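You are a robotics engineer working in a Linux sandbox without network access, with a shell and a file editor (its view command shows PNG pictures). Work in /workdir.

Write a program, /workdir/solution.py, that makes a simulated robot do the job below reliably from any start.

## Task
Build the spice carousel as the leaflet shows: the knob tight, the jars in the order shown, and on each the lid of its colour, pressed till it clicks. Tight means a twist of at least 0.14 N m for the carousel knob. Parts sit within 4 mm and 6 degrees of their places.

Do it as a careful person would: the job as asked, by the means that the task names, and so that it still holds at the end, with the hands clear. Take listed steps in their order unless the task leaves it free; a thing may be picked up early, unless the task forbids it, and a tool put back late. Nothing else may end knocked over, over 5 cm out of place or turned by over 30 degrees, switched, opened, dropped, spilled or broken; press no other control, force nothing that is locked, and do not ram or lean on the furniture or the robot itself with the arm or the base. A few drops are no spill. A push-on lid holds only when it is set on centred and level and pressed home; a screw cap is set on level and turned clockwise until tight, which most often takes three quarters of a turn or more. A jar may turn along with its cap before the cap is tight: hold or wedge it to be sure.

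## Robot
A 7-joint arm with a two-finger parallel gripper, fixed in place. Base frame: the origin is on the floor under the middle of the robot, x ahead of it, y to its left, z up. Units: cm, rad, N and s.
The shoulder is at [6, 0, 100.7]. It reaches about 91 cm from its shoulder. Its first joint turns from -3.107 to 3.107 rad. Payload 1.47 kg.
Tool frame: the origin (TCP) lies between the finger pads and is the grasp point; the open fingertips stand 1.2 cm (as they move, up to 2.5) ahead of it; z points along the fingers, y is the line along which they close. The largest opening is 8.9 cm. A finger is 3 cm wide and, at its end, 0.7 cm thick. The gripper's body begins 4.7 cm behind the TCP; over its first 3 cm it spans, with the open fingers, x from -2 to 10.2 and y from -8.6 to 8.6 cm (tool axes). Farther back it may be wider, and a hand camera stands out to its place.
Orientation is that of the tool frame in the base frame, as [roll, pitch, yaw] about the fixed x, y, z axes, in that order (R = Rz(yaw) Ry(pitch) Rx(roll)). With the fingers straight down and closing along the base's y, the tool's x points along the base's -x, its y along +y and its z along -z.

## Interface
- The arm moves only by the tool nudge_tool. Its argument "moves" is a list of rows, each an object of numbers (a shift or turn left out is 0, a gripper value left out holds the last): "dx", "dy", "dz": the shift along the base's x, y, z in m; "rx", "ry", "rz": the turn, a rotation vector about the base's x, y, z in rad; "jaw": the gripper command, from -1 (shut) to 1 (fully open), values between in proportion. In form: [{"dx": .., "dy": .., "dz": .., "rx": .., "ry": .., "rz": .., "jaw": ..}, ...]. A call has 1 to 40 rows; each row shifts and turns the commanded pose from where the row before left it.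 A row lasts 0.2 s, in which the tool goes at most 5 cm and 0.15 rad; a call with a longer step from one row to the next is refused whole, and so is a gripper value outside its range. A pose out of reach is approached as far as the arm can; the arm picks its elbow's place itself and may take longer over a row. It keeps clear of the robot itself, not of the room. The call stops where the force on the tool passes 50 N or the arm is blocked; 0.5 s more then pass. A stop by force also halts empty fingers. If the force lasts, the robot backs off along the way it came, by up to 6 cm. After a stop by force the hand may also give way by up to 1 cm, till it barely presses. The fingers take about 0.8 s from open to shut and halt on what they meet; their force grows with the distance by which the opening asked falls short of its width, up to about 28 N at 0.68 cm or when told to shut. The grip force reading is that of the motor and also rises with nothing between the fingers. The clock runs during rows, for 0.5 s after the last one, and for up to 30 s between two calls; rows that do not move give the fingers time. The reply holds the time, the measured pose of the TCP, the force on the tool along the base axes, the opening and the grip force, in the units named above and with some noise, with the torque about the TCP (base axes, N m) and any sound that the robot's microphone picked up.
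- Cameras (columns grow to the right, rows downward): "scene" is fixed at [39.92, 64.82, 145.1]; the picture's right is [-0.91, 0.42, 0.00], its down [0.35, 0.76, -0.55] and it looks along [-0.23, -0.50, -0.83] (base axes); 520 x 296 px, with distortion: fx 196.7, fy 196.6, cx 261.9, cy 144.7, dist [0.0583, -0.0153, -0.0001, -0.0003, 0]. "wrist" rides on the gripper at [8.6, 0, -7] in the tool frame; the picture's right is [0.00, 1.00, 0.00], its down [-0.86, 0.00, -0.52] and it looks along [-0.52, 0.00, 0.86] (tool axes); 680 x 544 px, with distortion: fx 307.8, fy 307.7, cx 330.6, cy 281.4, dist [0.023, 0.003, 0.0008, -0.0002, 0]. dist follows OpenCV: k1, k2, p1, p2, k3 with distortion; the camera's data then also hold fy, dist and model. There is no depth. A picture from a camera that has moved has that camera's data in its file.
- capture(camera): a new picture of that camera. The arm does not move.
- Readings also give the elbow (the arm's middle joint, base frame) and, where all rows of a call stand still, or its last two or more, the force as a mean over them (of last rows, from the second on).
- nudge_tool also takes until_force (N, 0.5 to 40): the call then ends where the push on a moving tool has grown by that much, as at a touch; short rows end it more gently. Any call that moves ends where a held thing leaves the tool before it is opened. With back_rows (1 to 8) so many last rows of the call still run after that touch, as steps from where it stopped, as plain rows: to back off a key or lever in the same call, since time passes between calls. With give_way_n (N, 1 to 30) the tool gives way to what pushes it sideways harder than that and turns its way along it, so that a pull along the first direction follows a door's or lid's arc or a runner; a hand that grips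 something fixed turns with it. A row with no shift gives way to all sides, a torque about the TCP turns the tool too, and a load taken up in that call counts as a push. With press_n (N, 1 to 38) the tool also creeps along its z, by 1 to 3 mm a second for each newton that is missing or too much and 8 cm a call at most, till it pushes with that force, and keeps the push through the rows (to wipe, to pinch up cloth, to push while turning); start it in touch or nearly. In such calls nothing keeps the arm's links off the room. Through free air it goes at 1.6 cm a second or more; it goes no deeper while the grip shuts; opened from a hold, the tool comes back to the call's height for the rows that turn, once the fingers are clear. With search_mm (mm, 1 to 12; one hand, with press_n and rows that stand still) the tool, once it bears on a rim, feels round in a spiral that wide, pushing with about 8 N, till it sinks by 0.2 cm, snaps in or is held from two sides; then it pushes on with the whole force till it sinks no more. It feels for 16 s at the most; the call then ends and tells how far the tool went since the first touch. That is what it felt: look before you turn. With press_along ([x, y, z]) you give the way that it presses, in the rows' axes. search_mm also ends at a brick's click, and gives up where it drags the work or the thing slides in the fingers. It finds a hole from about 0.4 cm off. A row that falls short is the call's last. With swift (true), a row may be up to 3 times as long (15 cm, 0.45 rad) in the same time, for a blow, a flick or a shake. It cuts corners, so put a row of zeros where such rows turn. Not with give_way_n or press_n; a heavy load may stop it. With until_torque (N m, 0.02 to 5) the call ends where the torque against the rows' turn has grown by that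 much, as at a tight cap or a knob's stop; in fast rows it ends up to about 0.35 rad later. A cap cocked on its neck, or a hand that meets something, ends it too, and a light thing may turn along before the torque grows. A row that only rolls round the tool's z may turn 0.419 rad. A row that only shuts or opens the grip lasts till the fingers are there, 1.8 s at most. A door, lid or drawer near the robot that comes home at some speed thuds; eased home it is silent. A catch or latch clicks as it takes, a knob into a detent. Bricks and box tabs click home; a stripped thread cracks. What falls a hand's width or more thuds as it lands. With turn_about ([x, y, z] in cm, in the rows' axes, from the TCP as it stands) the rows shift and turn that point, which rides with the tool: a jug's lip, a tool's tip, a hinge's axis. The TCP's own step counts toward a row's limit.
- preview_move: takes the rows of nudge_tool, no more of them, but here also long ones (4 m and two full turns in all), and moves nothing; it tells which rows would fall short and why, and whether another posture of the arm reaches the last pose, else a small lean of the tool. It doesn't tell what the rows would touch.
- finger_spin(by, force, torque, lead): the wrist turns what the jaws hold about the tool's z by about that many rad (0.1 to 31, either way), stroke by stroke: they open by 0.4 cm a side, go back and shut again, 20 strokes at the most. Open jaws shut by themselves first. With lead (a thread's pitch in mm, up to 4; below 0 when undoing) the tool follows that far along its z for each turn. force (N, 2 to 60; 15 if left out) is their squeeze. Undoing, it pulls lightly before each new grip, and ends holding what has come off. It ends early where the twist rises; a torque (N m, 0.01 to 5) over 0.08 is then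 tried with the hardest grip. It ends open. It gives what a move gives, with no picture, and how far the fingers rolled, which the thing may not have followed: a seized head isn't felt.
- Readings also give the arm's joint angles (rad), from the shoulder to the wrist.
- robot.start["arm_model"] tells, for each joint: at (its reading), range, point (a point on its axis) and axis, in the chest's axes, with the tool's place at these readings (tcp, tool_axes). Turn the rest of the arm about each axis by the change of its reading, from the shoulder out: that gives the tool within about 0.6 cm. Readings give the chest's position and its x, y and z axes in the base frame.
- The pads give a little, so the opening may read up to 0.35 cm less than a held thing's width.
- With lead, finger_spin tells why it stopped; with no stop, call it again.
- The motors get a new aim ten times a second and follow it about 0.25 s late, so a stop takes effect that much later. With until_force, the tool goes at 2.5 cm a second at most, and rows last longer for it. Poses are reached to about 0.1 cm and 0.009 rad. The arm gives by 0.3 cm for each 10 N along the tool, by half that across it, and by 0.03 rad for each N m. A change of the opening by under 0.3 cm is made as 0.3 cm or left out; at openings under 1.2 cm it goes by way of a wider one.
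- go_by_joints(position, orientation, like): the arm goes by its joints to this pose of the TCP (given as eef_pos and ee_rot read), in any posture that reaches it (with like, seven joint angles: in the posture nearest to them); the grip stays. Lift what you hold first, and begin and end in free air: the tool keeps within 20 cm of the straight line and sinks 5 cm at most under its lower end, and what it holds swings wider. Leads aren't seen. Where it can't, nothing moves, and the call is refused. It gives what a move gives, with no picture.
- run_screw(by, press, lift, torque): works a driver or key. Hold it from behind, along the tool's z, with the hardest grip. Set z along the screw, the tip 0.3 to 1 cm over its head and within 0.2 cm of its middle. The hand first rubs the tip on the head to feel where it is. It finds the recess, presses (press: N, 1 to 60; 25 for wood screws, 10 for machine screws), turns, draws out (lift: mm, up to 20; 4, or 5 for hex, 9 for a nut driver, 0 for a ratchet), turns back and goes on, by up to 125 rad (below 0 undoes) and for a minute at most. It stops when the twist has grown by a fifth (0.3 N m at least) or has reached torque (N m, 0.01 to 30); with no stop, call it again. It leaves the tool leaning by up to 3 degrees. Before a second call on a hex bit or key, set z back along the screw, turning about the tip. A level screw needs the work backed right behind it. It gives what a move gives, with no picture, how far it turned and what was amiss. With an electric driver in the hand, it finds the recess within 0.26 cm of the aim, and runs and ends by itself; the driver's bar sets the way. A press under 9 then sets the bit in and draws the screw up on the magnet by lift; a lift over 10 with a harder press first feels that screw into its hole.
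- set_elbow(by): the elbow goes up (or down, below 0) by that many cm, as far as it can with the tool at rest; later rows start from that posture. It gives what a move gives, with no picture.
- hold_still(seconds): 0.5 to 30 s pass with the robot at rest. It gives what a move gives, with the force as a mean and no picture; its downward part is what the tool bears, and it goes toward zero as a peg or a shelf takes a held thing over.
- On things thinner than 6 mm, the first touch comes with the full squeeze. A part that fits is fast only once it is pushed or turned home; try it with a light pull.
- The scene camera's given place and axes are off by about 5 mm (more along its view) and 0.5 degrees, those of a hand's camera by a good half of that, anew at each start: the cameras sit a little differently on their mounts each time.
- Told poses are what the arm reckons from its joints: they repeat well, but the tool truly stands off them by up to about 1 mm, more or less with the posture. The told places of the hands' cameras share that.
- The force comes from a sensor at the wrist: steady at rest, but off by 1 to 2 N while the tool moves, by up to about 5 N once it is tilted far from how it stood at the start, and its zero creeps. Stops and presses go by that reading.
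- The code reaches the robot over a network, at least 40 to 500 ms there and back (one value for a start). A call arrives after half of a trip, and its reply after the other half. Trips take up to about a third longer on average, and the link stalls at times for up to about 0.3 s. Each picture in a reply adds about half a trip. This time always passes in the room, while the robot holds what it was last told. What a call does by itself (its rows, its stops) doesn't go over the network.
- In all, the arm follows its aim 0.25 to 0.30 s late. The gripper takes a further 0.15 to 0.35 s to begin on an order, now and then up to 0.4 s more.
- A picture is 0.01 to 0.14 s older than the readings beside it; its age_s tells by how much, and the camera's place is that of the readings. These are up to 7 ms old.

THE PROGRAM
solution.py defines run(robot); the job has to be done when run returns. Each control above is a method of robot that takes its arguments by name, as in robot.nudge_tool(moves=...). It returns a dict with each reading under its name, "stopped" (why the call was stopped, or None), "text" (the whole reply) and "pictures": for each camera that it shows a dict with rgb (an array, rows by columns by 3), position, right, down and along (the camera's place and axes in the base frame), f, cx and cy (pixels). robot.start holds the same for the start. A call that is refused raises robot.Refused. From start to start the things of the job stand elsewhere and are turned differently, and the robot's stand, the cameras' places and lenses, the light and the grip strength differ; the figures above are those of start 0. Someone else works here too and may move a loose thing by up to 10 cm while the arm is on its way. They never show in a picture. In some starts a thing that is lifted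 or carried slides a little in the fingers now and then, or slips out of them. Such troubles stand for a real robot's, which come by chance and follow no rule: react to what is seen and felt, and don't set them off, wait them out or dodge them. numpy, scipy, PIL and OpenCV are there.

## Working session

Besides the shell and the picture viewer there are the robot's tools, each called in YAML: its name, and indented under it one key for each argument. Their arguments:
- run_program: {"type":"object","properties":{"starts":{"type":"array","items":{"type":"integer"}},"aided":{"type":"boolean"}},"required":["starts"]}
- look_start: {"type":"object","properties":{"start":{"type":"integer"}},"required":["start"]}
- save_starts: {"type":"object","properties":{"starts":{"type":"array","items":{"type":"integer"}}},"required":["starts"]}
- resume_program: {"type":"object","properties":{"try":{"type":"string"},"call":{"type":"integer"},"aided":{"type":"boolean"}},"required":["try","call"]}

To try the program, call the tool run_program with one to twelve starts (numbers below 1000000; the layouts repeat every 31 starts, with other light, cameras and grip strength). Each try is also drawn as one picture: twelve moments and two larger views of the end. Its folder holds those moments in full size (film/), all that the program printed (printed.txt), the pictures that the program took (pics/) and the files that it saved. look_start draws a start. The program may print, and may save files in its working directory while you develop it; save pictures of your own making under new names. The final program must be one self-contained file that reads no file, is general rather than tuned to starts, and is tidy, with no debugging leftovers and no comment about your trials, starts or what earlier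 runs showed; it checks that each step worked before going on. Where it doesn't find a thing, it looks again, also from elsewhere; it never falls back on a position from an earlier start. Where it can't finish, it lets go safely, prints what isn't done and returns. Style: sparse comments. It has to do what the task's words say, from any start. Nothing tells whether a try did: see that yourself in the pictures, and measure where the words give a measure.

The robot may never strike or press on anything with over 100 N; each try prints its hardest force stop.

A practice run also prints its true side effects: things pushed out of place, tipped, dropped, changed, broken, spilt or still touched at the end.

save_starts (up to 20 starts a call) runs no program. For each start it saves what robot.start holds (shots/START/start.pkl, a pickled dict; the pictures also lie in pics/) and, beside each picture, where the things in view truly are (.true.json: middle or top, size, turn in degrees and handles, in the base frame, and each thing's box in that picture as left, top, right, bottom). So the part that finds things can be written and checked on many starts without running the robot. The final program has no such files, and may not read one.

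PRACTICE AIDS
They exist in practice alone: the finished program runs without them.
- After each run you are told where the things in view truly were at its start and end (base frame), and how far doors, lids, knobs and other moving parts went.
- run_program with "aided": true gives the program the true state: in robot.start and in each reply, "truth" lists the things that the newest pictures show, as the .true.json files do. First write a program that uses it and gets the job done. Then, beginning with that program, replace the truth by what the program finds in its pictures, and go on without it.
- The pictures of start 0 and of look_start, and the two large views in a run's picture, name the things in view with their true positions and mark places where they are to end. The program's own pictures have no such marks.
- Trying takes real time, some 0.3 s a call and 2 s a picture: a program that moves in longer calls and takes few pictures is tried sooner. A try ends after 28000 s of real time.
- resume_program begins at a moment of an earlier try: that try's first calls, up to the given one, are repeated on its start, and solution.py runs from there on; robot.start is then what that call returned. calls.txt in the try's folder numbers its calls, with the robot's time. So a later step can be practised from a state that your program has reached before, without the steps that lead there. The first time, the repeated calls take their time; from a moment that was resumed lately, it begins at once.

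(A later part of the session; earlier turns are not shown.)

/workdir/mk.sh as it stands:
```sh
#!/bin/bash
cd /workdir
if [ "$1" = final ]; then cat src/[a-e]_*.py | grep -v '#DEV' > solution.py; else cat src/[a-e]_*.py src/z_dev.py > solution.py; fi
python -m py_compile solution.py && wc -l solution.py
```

```bash
cd /workdir; sed -n 1,420p src/e_job.py
```

```text
class Scene:
    """What is known of the table, of the loose parts on it and of the carousel."""

    def __init__(self, table, order):
        self.table, self.order = table, order
        self.loose, self.built, self.dropped, self.refuted = {}, {}, {}, []
        self.first_hole = 0
        names = [(kind, None) for kind in ('turntable', 'ring', 'sleeve', 'knob')]
        names += [(kind, colour) for kind in ('jar', 'lid') for colour in order]
        self.needed = {part.name: part for part in (Part(kind, UP, colour=colour) for kind, colour in names)}

    def parts(self, *without):
        return [part for part in (*self.built.values(), *self.loose.values()) if part.name not in without]

    def seat(self, part):
        """Where this part's foot belongs."""
        spot = self.built['base'].foot
        if part.kind == 'lid':
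            spot = self.built[f'{part.colour} jar'].foot
        elif part.kind == 'jar':
            spot = self.hole(part.colour, self.first_hole)
        return np.r_[spot[:2], TABLE + SEATS[part.kind]]

    def hole(self, colour, first):
        return self.built['ring'].holes()[(first - self.order.index(colour)) % 6]

    def mismatch(self, views, part):
        return off_colour(colour_of(views, part, self.table, self.parts()), part)

    def take_stock(self, views, again=True):
        """Finds the carousel and all loose parts; on a later look, those not seen where they were may have fallen."""
        if len(self.built) > 1:
            self.find_carousel(views, 12)
        else:
            base = find_standing(views, self.table, [Part('base', UP)], [])
            if not base:
                raise Trouble('the base was not found')
            self.built = {'base': base[0]}
        wanted = [part for name, part in self.needed.items() if name not in self.built]
        found = {part.name: part for part in find_standing(views, self.table, wanted, [*self.built.values()])}
        before, self.loose = self.loose, {name: part for name, part in found.items() if part.radius > 5 or not again}
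        for name, part in found.items():
            if part.radius < 5 and name in before and norm(part.middle - before[name].middle) < 0.7:
                self.loose[name] = before[name].resting(part.middle)
        for part in wanted:
            if again and part.radius < 5 and part.name not in self.loose:
                hints = [known[part.name].middle for known in (self.dropped, before, found) if part.name in known]
                fallen = find_fallen(views, self.table, before.get(part.name, part), self.parts(), hints, self.refuted)
                if fallen:
                    self.loose[part.name] = fallen
        logstock(self, wanted)  #DEV

    def carousel_at(self, x):
        """The built parts after a shift and a turn of the whole; further numbers shift single jars in their holes."""
        centre, spin, parts = self.built['base'].foot, turn(UP, x[2]), []
        for part in self.built.values():
            foot = centre + [x[0], x[1], 0] + spin @ (part.foot - centre)
            if part.colour and len(x) > 3:
                foot[:2] += x[3:].reshape(-1, 2)[COLOURS.index(part.colour)]
            parts.append(part.at(foot, spin @ part.axes))
        return parts

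    def find_carousel(self, views, half=0.6, extra=()):
        """Measures the carousel anew, within this distance of where it was."""
        guide = start = self.built.get('ring') or self.built.get('turntable') or self.built['base']
        others = [*self.loose.values(), *extra] if half < 2 else []
        if half > 2:
            plane = plane_grid(guide.foot, half + 10, 0.16)
            scores = circle_map(views, plane, TOPS[guide.kind]) * (apart(plane, guide.foot) < half)
            start = guide.at(peaks(scores, plane, 1, 1)[0])
        stack = [part.at(part.foot + start.foot - guide.foot) for part in self.built.values()]
        found = find_near(views, start, others + stack, min(half, 0.6))[0]
        x = np.r_[(found.foot - guide.foot)[:2], direction((found.axes @ guide.axes.T)[:, 0])]
        if half > 2:
            x = max(x + np.arange(6)[:, None] * UP * np.pi / 3, key=lambda y: self.likeness(views, self.carousel_at(y)))
        before, self.built = self.built, {part.name: part for part in self.carousel_at(x)}
        for name, part in self.built.items():
            if part.colour:
                self.built[name] = part.at(self.seat(part))
        y = fit(views, self.carousel_at, [0.3, 0.3, 0.05] + [0.05] * 12, others)
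        self.built = {part.name: part for part in self.carousel_at(y)}
        score, count = match(views, self.built[guide.name], others + [*self.built.values()])
        log('carousel', self.built['base'].foot[:2], 'moved', (self.built['base'].foot - before['base'].foot)[:2], x[2] + y[2], 'score', score, count)  #DEV
        if score < 0.2 or count < 25:
            self.built = before
            raise Trouble('the carousel is not where it was')

    def likeness(self, views, stack):
        """How well the pictures bear out the jars and lids of this carousel."""
        return sum(match(views, part, stack)[0] - 0.4 * off_colour(colour_of(views, part, self.table, stack), part)
                   for part in stack if part.colour)

    def confirm(self, view, name):
        """Measures a loose part anew from close by."""
        part, score, count = find_near([view], self.loose[name], self.parts())
        log('confirm', name, (part.foot - self.loose[name].foot)[:2], score, count, 'colour', self.mismatch([view], part))  #DEV
        strict = part.upright and not any(part.like(old) for old in self.refuted)
        if score < (0.37 if strict or self.mismatch([view], part) > 0.5 else 0.22) or count < 12:
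            self.refuted.append(self.loose.pop(name))
            raise Trouble(f'the {name} is not where it was')
        if wrong_way_round([view], part, self.parts()):
            self.loose[name] = part.flipped()
            raise Trouble(f'the {name} lies the other way round')
        self.loose[name] = part
        return part

    def neighbours_stayed(self, view, part):
        for other in self.loose.values():
            if other.name != part.name and apart(other.middle, part.middle) < other.extent + 18:
                if len(view.edges(other, self.parts())[0]) > 0.6 * len(other.outline(view.eye)[0]):
                    if find_near([view], other, self.parts(), 0.4)[1] < 0.17:
                        log('neighbour', other.name)  #DEV
                        return False
        return True

    def find_seated(self, views, name):
        """The named part if it shows in its place in the carousel, fastened or not."""
        part = self.built.get(name, self.needed[name])
        seat = self.seat(part)
        part, score, count = find_near(views, part.at(seat), self.parts(), 0.25)
        log('seated', name, (part.foot - seat)[:2], score, count, 'colour', self.mismatch(views, part))  #DEV
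        off = apart(part.foot, seat)
        likely = part.kind in ('jar', 'sleeve') or score > 0.6 * self.mismatch(views, part) + 0.3 * off
        return part if likely and score > 0.22 and count > 20 and off < 0.4 else None

    def spare(self, part):
        return NARROW if part.upright and part.foot[2] > TABLE + 0.5 else WIDE

    def costs(self, part, tilt, headings=HEADINGS):
        """For each heading, how cramped it is to hold the part where it stands, in the carousel or on the table."""
        lift, others = 3, self.parts(part.name)
        if self.spare(part) == NARROW:
            lift, others = TABLE + ENTRIES[part.kind] + 1 - part.foot[2], self.parts(part.name, f'{part.colour} jar')
        opening = grip_width(part) + self.spare(part)
        return hand_costs(grip_position(part, headings, tilt), headings, tilt, lift, opening, self.table, others)

    def plan(self, part, noise, limit):
        """Tilt, heading at the pick and heading at the seat for building this part in; None if too cramped."""
        seat = self.seat(part)
        tilts = np.zeros(1) if part.kind == 'knob' else TILTS
        pick, place = (np.array([self.costs(posed, tilt) for tilt in tilts]) for posed in (part, part.at(seat)))
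        turning = HEADINGS[None, :] - HEADINGS[:, None]
        costs = pick[:, :, None] + place[:, None, :] + 0.02 * np.abs(wrap(turning))
        costs += 1.5 * (tilts[:, None, None] - GRIPS[part.kind][2]) ** 2 + noise(costs.shape)
        if part.kind == 'ring':
            costs += 0.1 * np.cos(6 * (direction(part.axes[:, 0]) + turning - azimuth(seat)))
        tilt, first, second = np.unravel_index(costs.argmin(), costs.shape)
        log('plan', part.name, costs.min(), 'tilt', tilts[tilt], wrap(HEADINGS[first] - azimuth(part.foot)), wrap(HEADINGS[second] - azimuth(seat)), pick[tilt, first], place[tilt, second])  #DEV
        return (tilts[tilt], HEADINGS[first], HEADINGS[second]) if costs.min() < limit else None

    def grips(self, part):
        """Ways (cost, tilt, heading) to lift the part off the table; those that turn a tipped one up cost least."""
        options = []
        for tilt in np.r_[-0.9, -0.8, TILTS] if part.upright else np.r_[TIPPING, TILTS[::2]]:
            headings, extra = HEADINGS, 1.5 * (tilt - GRIPS[part.kind][2]) ** 2 + 1.5 * (not part.upright)
            if turns_up(part, tilt):
                extra = 0.3 * (part.kind == 'lid' and (tilt > 0) != part.lying)
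            if part.lying:
                headings = direction(part.axis) + np.pi * np.array([tilt > 0] if turns_up(part, tilt) else [0, 1])
            costs = self.costs(part, tilt, headings) + extra
            options += [(cost, tilt, heading) for cost, heading in zip(costs, headings) if cost < np.inf]
        return sorted(options)

    def free_spots(self, part, avoid):
        """Places on the table with room all round, the handiest first."""
        table = self.table
        spots = table.origin + grid(steps(40, 1.5), steps(40, 1.5), [0]) @ table.axes.T
        room = np.minimum(table.room(spots) + (1 if part.radius > 5 else -1), table.left - table.local(spots)[:, 1] - 5)
        for other in [*self.parts(part.name), *avoid]:
            room = np.minimum(room, apart(spots, other.middle) - (9.1 if other.kind == 'base' else other.extent))
        merit = np.minimum(room - part.extent, 7) - 0.5 * np.maximum(np.abs(apart(spots, SHOULDER) - 50) - 13, 0)
        merit, fits = np.exp(merit - 0.02 * apart(spots, part.middle)), room > part.extent + 1
        return peaks(merit[fits], spots[fits], min((fits.sum() + 3) // 4, 40), 3.5)

    def plan_aside(self, held, tilt, source, avoid):
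        """Spot and heading for setting a part down with room round it, and a way to turn it up if it is tipped."""
        opening = grip_width(source) + WIDE
        for spot in self.free_spots(source, avoid):
            positions, rests = zip(*(rest_pose(held, spot, heading, tilt) for heading in HEADINGS))
            costs = hand_costs(np.array(positions), HEADINGS, tilt, 10, opening, self.table, self.parts(held.name))
            for index in np.argsort(costs)[:(costs < 1.5).sum():2]:
                if rests[index].upright or min(self.grips(rests[index]), default=[9])[0] < 1:
                    log('aside', spot, tilt, wrap(HEADINGS[index] - azimuth(spot)), costs[index])  #DEV
                    return spot, HEADINGS[index]
        return None

    def nearer(self, part, limit):
        """The freest place within this distance of the shoulder to which a large part can be drawn."""
        ways = flat(azimuth(part.foot) + np.pi + steps(1.2, 0.1))
        lengths = np.arange(0.5, apart(part.foot, SHOULDER) - limit + 3, 0.25)
        goals = part.foot + np.vstack(lengths[:, None, None] * ways)
        goals = goals[apart(goals, SHOULDER) < limit - 0.5]
        crowding = 2 * (self.table.left - self.table.local(goals)[:, 1] < part.radius)
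        for other in self.parts(part.name):
            crowding += apart(goals, other.middle) < other.extent + (part.radius + 0.5 if other.radius > 5 else 9.6)
        return goals[(crowding + 0.2 * apart(goals, part.foot)).argmin()]

    def shut_in(self, part):
        """Whether this loose part will be hard to grip once the carousel has grown."""
        centre = self.built['base'].foot
        if part.radius > 5 or apart(part.foot, centre) > 20:
            return False
        stack = [Part(kind, centre + SEATS[kind] * UP) for kind in ('ring', 'sleeve')]
        if part.colour:
            stack += [Part('lid', centre + HOLE_CIRCLE * flat(angle) + SEATS['lid'] * UP) for angle in HEADINGS[::4]]
            stack += [Part('knob', centre + SEATS['knob'] * UP)]
        opening = grip_width(part) + WIDE
        return all(hand_costs(grip_position(part, HEADINGS, tilt), HEADINGS, tilt, 3, opening, self.table, stack).min()
                   > 1 - 1.5 * tilt ** 2 for tilt in sorted(TILTS, key=abs))

    def choose_holes(self):
        """Chooses the hole for the first jar so that all jars and lids are handiest to put in."""
        def by_tilt(part):
            return np.array([self.costs(part, tilt).min() for tilt in TILTS])

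        small = [part for part in self.loose.values() if part.colour and part.upright]
        picks = {part.name: by_tilt(part) + 1.5 * TILTS ** 2 for part in small}
        places = {kind: [by_tilt(Part(kind, np.r_[hole[:2], TABLE + SEATS[kind]]))
                         for hole in self.built['ring'].holes()] for kind in ('jar', 'lid')}
        self.first_hole = min(range(6), key=lambda first: sum(
            min((picks[part.name] + places[part.kind][(first - self.order.index(part.colour)) % 6]).min(), 3)
            for part in small))


class Job:
    def __init__(self, robot):
        self.robot, self.arm = robot, Arm(robot)
        self.random = np.random.default_rng(0)
        self.mount = np.zeros(6)
        self.scene = self.home = self.held = self.source = self.source_grip = None
        self.gap = self.rest_tilt = self.knob_turn = self.leeway = 0.0
        self.fastened, self.done, self.rechecked, self.taken = set(), set(), set(), []

    # Looking

    def look(self):
        picture = self.robot.capture(camera='wrist')['pictures']['wrist']
        logview(self, picture)  #DEV
        return View(picture, self.mount, (self.arm.position, self.arm.axes, self.arm.width))

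    def overlook(self, middle, turns):
        """Pictures of the whole table from above its middle, with the camera looking these ways."""
        way, views = azimuth(middle), []
        for swing, tilt, height in turns:
            position = SHOULDER + min(apart(middle, SHOULDER) - 14, 52) * flat(way) - 6 * flat(way + swing)
            position[2] = TABLE + height
            self.travel(position, way + swing, tilt, OPEN)
            views.append(self.look())
        return views

    def find_workplace(self):
        """The middle between the two bamboo discs."""
        arm, start = self.arm, self.robot.start['pictures']
        views = [View(start['scene']), View(start['wrist'], hand=(arm.position, arm.axes, arm.width))]
        middle, sure = find_discs(views)
        if sure[0] < 0.2:
            middle = SHOULDER + 60 * flat(0.3)
        for swing in (-1.6, -0.6, 0.6, 1.6):
            self.home = np.r_[(SHOULDER + 40 * flat(azimuth(middle)))[:2], TABLE + 40]
            arm.follow([(self.home, arm.heading + azimuth(self.home) - azimuth(arm.position), 0.0)], OPEN)
            self.travel(self.home, azimuth(middle) + swing, 0.0)
            views += [self.look(), View(self.robot.capture(camera='scene')['pictures']['scene'])]
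            middle, sure = find_discs(views)
            if sure[1] > 0.35:
                break
        return middle

    def get_bearings(self):
        """Finds the table, reads the leaflet, and finds all parts while fitting the camera's seat to them."""
        middle, views = self.find_workplace(), []
        for turns in SURVEYS:
            views += self.overlook(middle, turns)
            large = find_standing(views, Table(views, middle), [Part(kind, UP) for kind in LARGE], [])
            if len(large) < 3:
                continue
            self.mount, _ = calibrate(views, large)
            table = Table(views, middle)
            order = read_order(views, table)
            if order:
                scene = self.scene = Scene(table, order)
                scene.take_stock(views, again=False)
                self.mount, parts = calibrate(views, scene.parts())
                for part in parts:
                    (scene.built if part.kind == 'base' else scene.loose)[part.name] = part
                    table.right = min(table.right, table.local(part.foot)[1] - 1.5)
                log('mount', self.mount, order, table.left - table.right, table.back - table.front)  #DEV
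                return
        raise Trouble('the large parts or the leaflet were not found')

    def survey(self, name):
        """Looks over the table for everything, and from more sides if the named part does not show."""
        scene, views = self.scene, []
        for turns in SURVEYS:
            views += self.overlook(scene.table.origin, turns)
            seated = scene.find_seated(views, name)
            if seated and seated.radius > 5:
                scene.built.setdefault(name, seated)
            elif not seated and name not in self.fastened:
                scene.built.pop(name, None)
            scene.take_stock(views)
            if name not in scene.built and name not in scene.loose:
                seated = scene.find_seated(views, name)
                if seated:
                    scene.built[name] = seated
            if name in scene.built or (name in scene.loose and scene.loose[name].upright):
                return

    def in_hand(self):
        """The held part as it stands in the room."""
        part = self.held
        return part.at(self.arm.position + self.arm.axes @ part.foot, self.arm.axes @ part.axes)

    def measure_held(self, view):
        """Finds how the held part sits between the fingers."""
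        arm, part, others = self.arm, self.held, self.scene.parts()
        pivot = np.array([0, 0, fingertip(arm.width) - 0.7])

        def shifted(x):
            pitch = turn((0, 1, 0), x[..., 2])
            return pivot + x[..., [0, 3, 1]] + pitch @ (part.foot - pivot), pitch @ part.axes

        def build(x):
            foot, axes = shifted(x)
            return [part.at(arm.position + arm.axes @ foot, arm.axes @ axes @ turn(UP, x[4]))]

        spread = [0.3, 0.3, 0.05, 0.1, 0.1 if part.kind == 'ring' else 1e-4]
        x = fit([view], build, spread, others, (7, 4, 2.5, 1.5))
        options = [(0.25, np.zeros(5)), (match([view], build(x)[0], others)[0], x)]
        for pitch in (0, -0.6, 0.6):
            for along in steps(1.2, 0.3):
                trials = grid(along + steps(0.1, 0.1), steps(1.2, 0.1), pitch + steps(0.3, 0.05), [-0.15, 0, 0.15], [0])
                feet, axes = shifted(trials)
                best = best_pose([view], self.in_hand(), arm.position + feet @ arm.axes.T, arm.axes @ axes, others)
                x = fit([view], build, spread, others, start=trials[best])
                options.append((0.82 * match([view], build(x)[0], others)[0], x))
            score, x = max(options, key=lambda option: option[0] - 0.06 * norm(option[1][:3] * [1, 1, 3]))
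            if score > 0.35:
                break
        log('held', part.name, x, match([view], build(x)[0], others)[0], options[1][0])  #DEV
        foot, axes = shifted(x)
        self.held = part.at(foot, axes @ turn(UP, x[4]))

    # Moving

    def cruise(self, position):
        """This position at the height at which fingers and load pass over everything."""
        load = fingertip(self.arm.width) + 0.8
        if self.held:
            load = norm(self.held.foot) + (0.3 if self.in_hand().upright else 2.5)
        return np.r_[position[:2], TABLE + load + (18.2 if self.scene and 'knob' in self.scene.built else 16.2)]

    def roomy(self, position):
        """The nearest position at which the hand can turn freely."""
        if self.scene is None:
            return position
        table = self.scene.table
        ahead, aside, height = table.local(position)
        return table.origin + table.axes @ [min(ahead, table.back - 5), min(aside, table.left - 16), height]

    def straighten(self):
        """Brings the elbow up and the shoulder back if they have swung round."""
        self.arm.raise_elbow()
        if abs(self.arm.joints[2]) > 1.3:
            log('untwist', self.arm.joints)  #DEV
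            self.cross(self.home, azimuth(self.home) + np.pi, 0.0)
            self.arm.untwist()

    def travel(self, goal, heading, tilt, opening=None):
        if not self.held:
            self.straighten()
        self.cross(goal, heading, tilt, opening)
        if abs(tilt) > STEEP:
            self.arm.raise_elbow()

    def cross(self, goal, heading, tilt, opening=None):
        """Goes up, across with the hand hanging fairly straight, and down to the goal."""
        arm = self.arm
        leave, arrive = (np.r_[p[:2], max(p[2], self.cruise(p)[2])] for p in (arm.aim[0], goal))
        before, after = np.clip([arm.tilt, tilt], -0.7, 0.5)
        stops = [(leave, arm.heading, arm.tilt), (leave, arm.heading, before)] * int(leave[2] > arm.aim[0][2] + 0.3)
        for point, way, lean in ((leave, arm.heading, before), (arrive, heading, after)):
            inner = self.roomy(point)
            if apart(inner, point) > 1:
                spare = roll(inner, way, lean)
                stops.append((inner, way + spare - np.clip(spare, -MAX_ROLL, MAX_ROLL), lean))
        stops += [(arrive, heading, after), (arrive, heading, tilt), (goal, heading, tilt)]
        if not arm.follow(stops, opening):
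            self.check_hold()
            raise Trouble(f'the arm was stopped on its way: {arm.stopped}')

    def rise(self):
        position = self.cruise(self.arm.aim[0])
        if position[2] > self.arm.aim[0][2]:
            self.arm.move(position)

    def holding(self):
        return self.held is not None and abs(self.arm.width - self.gap) < 1.0

    def check_hold(self):
        if self.held and not self.holding():
            name = self.held.name
            self.scene.dropped[name], self.held = self.in_hand(), None
            raise Trouble(f'the {name} left the fingers')

    def upright_tilt(self):
        return np.arctan2(-self.held.axis[0], -self.held.axis[2])

    # Handling

    def pick(self, name, tilt, heading):
        arm, scene = self.arm, self.scene
        part = scene.loose[name]
        width, spare = grip_width(part), scene.spare(part)

        def approach(over):
            way = heading + part.lying * wrap(2 * (direction(part.axis) - heading)) / 2
            position = grip_position(part, way, tilt)
            if over:
```

```bash
cd /workdir; sed -n 421,800p src/e_job.py; cat src/z_dev.py
```

```text
                fingers = fingertip(width) * np.cos(tilt) + 1.5 * abs(np.sin(tilt))
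                position[2] = max(top for _, _, top in part.columns()) + 2 + fingers
            arm.resync()
            if not arm.follow([(position, way, tilt)], until_force=6):
                raise Trouble(f'the fingers met something on their way to the {name}')

        self.travel(self.cruise(grip_position(part, heading, tilt)), heading, tilt, width + spare)
        view = self.look()
        part = scene.confirm(view, name)
        if name not in self.rechecked and not scene.neighbours_stayed(view, part):
            self.rechecked.add(name)
            raise Trouble(f'something near the {name} has moved')
        approach(over=True)
        part = scene.confirm(self.look(), name)
        approach(over=False)
        arm.set_opening(0)
        log('grip', name, arm.width, tilt)  #DEV
        if not -0.45 < arm.width - width < 0.3:
            scene.refuted.append(scene.loose.pop(name))
            if part.kind == 'jar' and abs(arm.width - 2 * part.radius) < 0.35:
                scene.loose[name] = part.flipped()
            arm.set_opening(width + spare)
            raise Trouble(f'the {name} is not between the fingers')
        del scene.loose[name]
        scene.dropped.pop(name, None)
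        self.held, self.source, self.source_grip = in_tool(part, arm.position, arm.axes), part, (arm.heading, tilt)
        self.gap, self.rest_tilt, self.leeway = arm.width, tilt_at_rest(part, tilt), 1.0
        from_wall = scene.table.left - scene.table.local(part.middle)[1] - part.extent
        arm.move(arm.aim[0] + 1.5 * UP + np.clip(from_wall - 1, -1, 0) * scene.table.axes[:, 1])
        self.check_hold()

    def let_go(self, spare):
        part, self.held = self.in_hand(), None
        self.arm.set_opening(self.gap + spare + 0.05)
        return part

    def set_down(self, spot, heading):
        arm, tilt = self.arm, self.rest_tilt
        position, rest = rest_pose(self.held, spot, heading, tilt)
        self.travel(self.cruise(position), heading, tilt)
        self.check_hold()
        self.measure_held(self.look())
        if rest.upright:
            tilt = np.clip(self.upright_tilt(), TIPPING[0] - 0.05, TIPPING[-1] + 0.05)
        position, rest = rest_pose(self.held, spot, heading, tilt)
        arm.follow([(position + 9 * UP, heading, tilt)])
        arm.move(position - 0.5 * UP, until_force=3)
        self.check_hold()
        log('set down', self.held.name, arm.position - position, arm.stopped)  #DEV
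        if arm.position[2] > position[2] + self.leeway:
            self.taken.append(rest)
            self.leeway += 0.7
            raise Trouble('the place for setting down is taken')
        self.scene.loose[rest.name] = self.let_go(WIDE).resting(spot)
        self.rise()

    def move_aside(self, name, avoid=()):
        """Moves a part to a free spot, a tipped one turned a quarter if possible; if it is hemmed in, a neighbour."""
        scene = self.scene
        target = scene.loose[name]
        if target.radius > 5 and apart(target.foot, SHOULDER) > MAX_HUB_DISTANCE and not scene.grips(target):
            return self.slide_disc(target)
        gaps = {part: apart(part.middle, target.middle) - part.extent for part in scene.loose.values()}
        for part in [target] + sorted((part for part in gaps if part is not target and gaps[part] < 10), key=gaps.get):
            grips = sorted(scene.grips(part), key=lambda grip: grip[0] + 0.05 * self.random.random())
            shunned = [*avoid, *self.taken] + [target] * target.upright
            shunned += [Part('ring', target.middle)] * (part is not target)
            for tilt in dict.fromkeys(tilt for _, tilt, _ in grips):
                heading = next(heading for _, other, heading in grips if other == tilt)
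                held = in_tool(part, grip_position(part, heading, tilt), attitude(heading, tilt))
                plan = scene.plan_aside(held, tilt_at_rest(part, tilt), part, shunned)
                if plan:
                    log('move aside', part.name, part.axis, tilt, wrap(heading - azimuth(part.middle)))  #DEV
                    self.pick(part.name, tilt, heading)
                    return self.set_down(*plan)
        scene.table.slack = min(scene.table.slack + 0.4, MAX_SLACK)
        raise Trouble(f'there is no way to move the {name}')

    def clear_place(self, part, goal, radius):
        for other in list(self.scene.loose.values()):
            if other.radius < 5 and apart(other.middle, goal) < other.extent + radius:
                self.move_aside(other.name, [part.at(goal)])

    def make_room(self):
        """Clears the turntable's place, and slides the base nearer if the hand could not stand upright over it."""
        base = self.scene.built['base']
        if apart(base.foot, SHOULDER) > MAX_BASE_DISTANCE:
            self.slide_base(self.scene.nearer(base, MAX_BASE_DISTANCE))
        else:
            self.clear_place(base, base.foot, 9.0)

    def hand_for_drawing(self, part, goal, offset, opening):
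        """Offset from the part's foot, heading and tilt at which the hand has room here and at the goal."""
        scene, tilts = self.scene, TILTS[TILTS < -0.45]
        costs = np.array([sum(
            hand_costs(place + offset(HEADINGS, tilt), HEADINGS, tilt, 5, opening, scene.table,
                       scene.parts(part.name) + [part.at(place)] * (part.kind == 'base'))
            for place in (part.foot, goal)) for tilt in tilts])
        if costs.min() == np.inf:
            raise Trouble(f'there is no way to draw the {part.name} nearer')
        row, column = np.unravel_index(costs.argmin(), costs.shape)
        return offset(HEADINGS[column], tilts[row]), HEADINGS[column], tilts[row]

    def slide_base(self, goal):
        """Draws the base over the table by the foot of its post."""
        arm, scene = self.arm, self.scene
        base, post = scene.built['base'], Part('turntable', SEATS['turntable'] * UP)
        self.clear_place(base, goal, 9.6)
        offset, heading, tilt = self.hand_for_drawing(base, goal, functools.partial(grip_position, post), 3)
        self.travel(self.cruise(base.foot + offset), heading, tilt, 4)
        scene.find_carousel([self.look()])
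        if not arm.move(scene.built['base'].foot + offset, until_force=6):
            raise Trouble('the fingers met something beside the post')
        arm.set_opening(0)
        arm.move(goal + offset, until_force=25)
        arm.set_opening(4)
        scene.built['base'] = base.at(np.r_[(arm.position - offset)[:2], TABLE])
        self.rise()
        scene.find_carousel([self.look()], 3)
        if apart(scene.built['base'].foot, SHOULDER) > MAX_BASE_DISTANCE:
            raise Trouble('the base did not come near enough')

    def slide_disc(self, disc):
        """Draws a disc whose hub is out of reach nearer, with the shut fingers pressed on its top."""
        arm, scene = self.arm, self.scene
        goal = scene.nearer(disc, min(apart(disc.foot, SHOULDER) - 3, MAX_HUB_DISTANCE))
        self.clear_place(disc, goal, 9.6)
        spot = 7.5 * flat(direction(goal - disc.foot)) + disc.profile[1, 1] * UP
        offset, heading, tilt = self.hand_for_drawing(
            disc, goal, lambda way, lean: spot - attitude(way, lean) @ [-1.5, 0, fingertip(0)], 0)
        self.travel(self.cruise(disc.foot + offset), heading, tilt, OPEN)
        disc = scene.confirm(self.look(), disc.name)
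        arm.follow([(disc.foot + offset + 3 * UP, heading, tilt)], 0, until_force=6)
        arm.move(disc.foot + offset - UP, until_force=3)
        arm.resync()
        way = np.linspace(arm.position, arm.position + goal - disc.foot, 16)
        arm.follow([(point, heading, tilt) for point in way], press_n=6, press_along=[0, 0, -1])
        self.survey(disc.name)

    # Building

    def over_seat(self, heading, height):
        """The pose that holds the part upright over its seat with its foot this high above the table."""
        tilt = self.upright_tilt()
        foot = np.r_[self.scene.seat(self.held)[:2], TABLE + height]
        return foot - attitude(heading, tilt) @ self.held.foot, heading, tilt

    def hover(self, heading):
        """Carries the held part over its seat and measures both."""
        position, _, tilt = self.over_seat(heading, 0)
        self.travel(self.cruise(position), heading, tilt)
        if self.held.radius > 5:
            self.look_past_disc()
        self.check_hold()
        view = self.look()
        self.measure_held(view)
        if self.held.radius < 5:
            self.scene.find_carousel([view], extra=[self.in_hand()])
        if self.held.kind == 'knob' and (abs(self.upright_tilt()) > 0.06 or abs(self.held.middle[0]) > 0.35):
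            raise Trouble('the knob sits askew in the fingers')
        if abs(self.upright_tilt() - self.rest_tilt) > 0.15:
            raise Trouble(f'the {self.held.name} has turned in the fingers')

    def look_past_disc(self):
        """Checks from the side that the carousel, which a held disc hides from above, has not been moved."""
        arm, scene = self.arm, self.scene
        above, known, swings = arm.aim[0], scene.built, steps(1.4, 0.2)
        shifts = 20 * flat(arm.heading + swings)
        costs = hand_costs(above + shifts, np.full(len(shifts), arm.heading), arm.tilt, 0, OPEN, scene.table, [])
        rim = self.in_hand().foot + self.held.radius * flat(HEADINGS)
        costs[scene.table.clearance(rim + shifts[:, None]).min(1) < 2] = np.inf
        best = (costs + swings ** 2).argmin()
        log('side', swings[best], costs[best])  #DEV
        if costs[best] < np.inf:
            arm.move(above + shifts[best])
            self.check_hold()
            scene.find_carousel([self.look()], extra=[self.in_hand()])
            if apart(scene.built['base'].foot, known['base'].foot) < 0.4:
                scene.built = known
            arm.move(above)

    def descend(self, heading):
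        """Lowers the held part over its seat until it bears on something."""
        arm, entry, rest = self.arm, ENTRIES[self.held.kind], RESTS[self.held.kind]
        height = max(self.in_hand().foot[2] - TABLE, entry + 2)
        arm.follow([self.over_seat(heading, height), self.over_seat(heading, entry + 1.6)])
        self.check_hold()
        arm.resync()
        arm.follow([self.over_seat(heading, entry + 0.8), self.over_seat(heading, rest - 0.4)], until_force=4)
        if not arm.stopped and arm.move(arm.aim[0] - 0.5 * UP, until_force=3) and arm.reply['ft_force'][2] < 3:
            self.check_hold()
            raise Trouble(f'there is nothing under the {self.held.name}')

    def lower(self, heading):
        """Brings the held part down to its seat, feeling for the way in or aiming anew if it catches."""
        name, kind, seat = self.held.name, self.held.kind, self.scene.seat(self.held)
        for attempt in range(10):
            low = TABLE + RESTS[kind] + {'knob': 0.25 if attempt else 0.15, 'lid': 0.35}.get(kind, 0.35 + 0.1 * attempt)
            foot = self.in_hand().foot
            if attempt == 0 or (foot[2] > TABLE + ENTRIES[kind] - 0.3 and apart(foot, seat) > 0.25):
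                self.descend(heading)
            else:
                self.arm.press(7, search_mm=4)
                if self.holding() and self.in_hand().foot[2] > low:
                    self.measure_held(self.look())
            self.check_hold()
            log('lowered', name, self.in_hand().foot - [*seat[:2], TABLE + RESTS[kind]], self.arm.reply['ft_force'])  #DEV
            if apart(self.in_hand().foot, seat) > 1:
                break
            if self.in_hand().foot[2] < low:
                return
        raise Trouble(f'the {name} does not go down to its seat')

    def snap_on(self, name):
        """Presses the lid in the fingers until it clicks."""
        for force in (26, 34):
            self.arm.press(force, rows=4)
            log('pressed', force, self.arm.heard, self.arm.position, self.arm.reply.get('mean force'))  #DEV
            if 'snap' in self.arm.heard or 'click' in self.arm.heard:
                return self.fastened.add(name)
        raise Trouble(f'the {name} did not click')

    def screw_on(self):
        """Turns the knob between the fingers down the stud until it is tight."""
        arm, knob = self.arm, self.scene.built['knob']
        for _ in range(10):
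            rolled, stiff = arm.spin(by=12, force=15, torque=KNOB_TORQUE, lead=KNOB_LEAD)
            self.knob_turn += rolled
            log('spin', rolled, arm.stopped, arm.position - knob.foot)  #DEV
            if arm.width < 1:
                raise Trouble('the knob is not on the stud')
            if stiff and self.knob_turn > KNOB_LEAST_TURN:
                self.fastened.add('knob')
                self.rise()
                return arm.follow([(arm.aim[0], arm.heading + arm.joints[6] / 2, 0.0)])
            if stiff:
                arm.spin(by=-self.knob_turn - 2, force=15, lead=-KNOB_LEAD)
                self.knob_turn = 0.0
            left = max(RESTS['knob'] - SEATS['knob'] - 0.1 * KNOB_LEAD * self.knob_turn / (2 * np.pi), 0)
            arm.follow([(grip_position(knob, arm.heading, 0.0) + left * UP, arm.heading, 0.0)])
        raise Trouble('the knob does not get tight')

    def put_in(self, name, attempt):
        """Takes a loose part, turning it up first if it has fallen over, and sets it on its seat."""
        scene = self.scene
        for moves in range(6):
            if name not in scene.loose:
                raise Trouble(f'the {name} was not found')
            part = scene.loose[name]
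            limit = np.inf if moves or attempt > 1 else 1.5
            plan = part.upright and scene.plan(part, lambda shape: 0.1 * attempt * self.random.random(shape), limit)
            if plan:
                break
            self.move_aside(name)
        else:
            raise Trouble(f'there is no way to put the {name} in its place')
        tilt, first, second = plan
        self.pick(name, tilt, first)
        self.hover(second)
        self.arm.heard = ''
        self.lower(second)
        seat = scene.seat(part)
        if part.kind == 'lid':
            self.snap_on(name)
        if part.kind == 'knob':
            self.held, self.knob_turn = None, 0.0
            scene.built[name] = Part('knob', seat)
            return self.screw_on()
        scene.built[name] = part.at(seat, turn(UP, direction(self.let_go(NARROW).axes[:, 0])))
        self.rise()

    def fasten(self, name):
        """Goes back to a knob or a lid that sits in its place but is not fast yet."""
        arm, scene = self.arm, self.scene
        part = scene.built[name]
        tilts = np.zeros(1) if part.kind == 'knob' else TILTS
        costs = np.array([scene.costs(part, tilt) + 1.5 * tilt ** 2 for tilt in tilts])
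        if costs.min() == np.inf:
            raise Trouble(f'there is no way to grip the {name}')
        row, column = np.unravel_index(costs.argmin(), costs.shape)
        heading, tilt = HEADINGS[column], tilts[row]
        self.travel(self.cruise(grip_position(part, heading, tilt)), heading, tilt, grip_width(part) + NARROW)
        scene.find_carousel([self.look()])
        position = grip_position(scene.built[name], heading, tilt) + (RESTS[part.kind] - SEATS[part.kind]) * UP
        if not arm.move(position, until_force=6):
            raise Trouble(f'the fingers met something on their way to the {name}')
        if part.kind == 'knob':
            return self.screw_on()
        arm.set_opening(0)
        arm.heard = ''
        try:
            self.snap_on(name)
        finally:
            arm.set_opening(grip_width(part) + NARROW)
            self.rise()

    def step(self, name, attempt):
        scene = self.scene
        kind = scene.needed[name].kind
        if name not in scene.built:
            if kind == 'turntable':
                self.make_room()
            elif attempt < 3:
                for other in list(scene.loose):
                    if other != name and scene.shut_in(scene.loose[other]):
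                        self.move_aside(other)
            if kind == 'jar' and not any(part.colour for part in scene.built.values()):
                scene.choose_holes()
            self.put_in(name, attempt)
        elif kind in ('knob', 'lid') and name not in self.fastened:
            self.fasten(name)
        else:
            return
        view = self.look()
        scene.find_carousel([view])
        if not scene.find_seated([view], name):
            raise Trouble(f'the {name} does not show in its place')

    def free_hand(self):
        """Sets down what is held, on a free spot or else just as it was picked up."""
        if self.holding():
            self.rise()
            plan = self.scene.plan_aside(self.held, self.rest_tilt, self.source, self.taken)
            if not plan:
                heading, self.rest_tilt = self.source_grip
                plan = self.source.middle, heading
            self.set_down(*plan)
        self.held = None
        self.rise()

    def build(self):
        self.get_bearings()
        for name in self.scene.needed:
            for attempt in range(ATTEMPTS):
                try:
                    if attempt:
                        self.free_hand()
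                        self.survey(name)
                    self.step(name, attempt)
                    break
                except Trouble as trouble:
                    log('TROUBLE', name, trouble)  #DEV
                    if attempt == ATTEMPTS - 1:
                        raise
            self.done.add(name)
            self.scene.table.slack, self.taken = 0.0, []
        self.inspect()

    def inspect(self):
        """Takes the hand well clear and checks that every part is still in its place."""
        scene = self.scene
        views = self.overlook(scene.table.origin, SURVEYS[1])
        scene.find_carousel(views, 12)
        for name, part in scene.built.items():
            if part.kind in ('ring', 'knob', 'lid') and not scene.find_seated(views, name):
                self.done.discard(name)
                raise Trouble(f'the {name} does not show in its place')

    def give_up(self, reason):
        with contextlib.suppress(Trouble):
            self.free_hand()
        with contextlib.suppress(Trouble):
            if self.holding():
                self.arm.move(np.r_[self.arm.position[:2], TABLE], until_force=3)
                self.let_go(WIDE)
                self.rise()
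        left = [name for name in self.scene.needed if name not in self.done] if self.scene else ['everything']
        print(f'Stopped because {reason}. Not done: {", ".join(left)}.')


def run(robot):
    job = Job(robot)
    try:
        job.build()
    except Trouble as trouble:
        job.give_up(trouble)
    logend(job)  #DEV


import pickle, time  #DEV
np.set_printoptions(precision=2, suppress=True, linewidth=200)  #DEV
LOG = open('log.txt', 'w'); STATE = dict(n=0, t=0, views=[], truth={}, t0=time.time(), short=[])  #DEV
def fmt(a):  #DEV
    if isinstance(a, (float, np.floating)): return f'{a:.2f}'  #DEV
    if isinstance(a, list) and a and isinstance(a[0], (float, np.floating)): return str(np.array(a))  #DEV
    return str(a)  #DEV
def log(*a):  #DEV
    line = f"{STATE['n']} " + ' '.join(fmt(x) for x in a); LOG.write(line + '\n'); LOG.flush()  #DEV
    if a[0] == 'TROUBLE': STATE['short'].append(line)  #DEV
def logreply(arm):  #DEV
    r = arm.reply  #DEV
    if 'text' in r and hasattr(arm, 'aim'): STATE['n'] += 1  #DEV
    for t in r.get('truth') or []: STATE['truth'][t['name']] = t  #DEV
    skip = ('text', 'truth', 'pictures', 'chest axes', 'chest position', 'elbow', 't', 'eef_pos', 'ee_rot', 'ft_force', 'ft_torque', 'width', 'grip_force', 'joint angles', 'mean force', "joints allow a turn about the tool's z of", 'arm_model')  #DEV
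    extra = {k[:30]: str(v)[:70] for k, v in r.items() if v is not None and k not in skip}  #DEV
    e = arm.position - arm.aim[0] if hasattr(arm, 'aim') else 0  #DEV
    log('  .', r['t'], arm.position, 'e', e, 'F', r['ft_force'], 'w', r['width'], 'q', np.array(r['joint angles']), extra or '')  #DEV
def logview(job, picture):  #DEV
    STATE['n'] += 1  #DEV
    STATE['views'].append(dict(n=STATE['n'], mount=job.mount, hand=(job.arm.position, job.arm.axes, job.arm.width), cam={k: v for k, v in picture.items() if k != 'rgb'},  #DEV
        parts=[(p.kind, p.foot, p.axes, p.colour) for p in (job.scene.parts() if job.scene else []) + ([job.in_hand()] if job.held else [])], held=job.held and (job.held.kind, job.held.foot, job.held.axes, job.held.colour), built=job.scene and list(job.scene.built), table=job.scene and vars(job.scene.table), order=job.scene and job.scene.order, first=job.scene and job.scene.first_hole))  #DEV
    pickle.dump(STATE['views'], open('views.pkl', 'wb'))  #DEV
def logstock(job, wanted):  #DEV
    log('stock', len(job.loose), 'of', len(wanted), ' '.join(f'{n}{p.middle[:2].round(1)}' + ('' if p.upright else str(p.axis)) for n, p in job.loose.items()))  #DEV
def logtruth(job, name):  #DEV
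    pass  #DEV
def logend(job):  #DEV
    print('done', len(job.done), 'real', round(time.time() - STATE['t0']), 'cpu', round(time.process_time()), *STATE['short'][:8], sep='; ')  #DEV
```

```bash
cd /workdir; ./mk.sh final; awk 'length>120 {print FILENAME": "FNR": "length}' solution.py; python -m pyflakes solution.py 2>&1 | head; grep -n 'log(\|DEBUG\|DEV\|open(' solution.py; ./mk.sh
```

```text
1764 solution.py
python3.13: No module named pyflakes
445:    r, g, b = np.moveaxis(np.log(rgb + 0.15 * np.mean(rgb, -1, keepdims=True) + 1e-6), -1, 0)
511:        light = np.log(light + 0.1)
693:            hollow, rim = np.log(sample(view.smooth, view.project(face + circles[:, shown])).mean(-1) + 0.01).mean(1)
1822 solution.py
```

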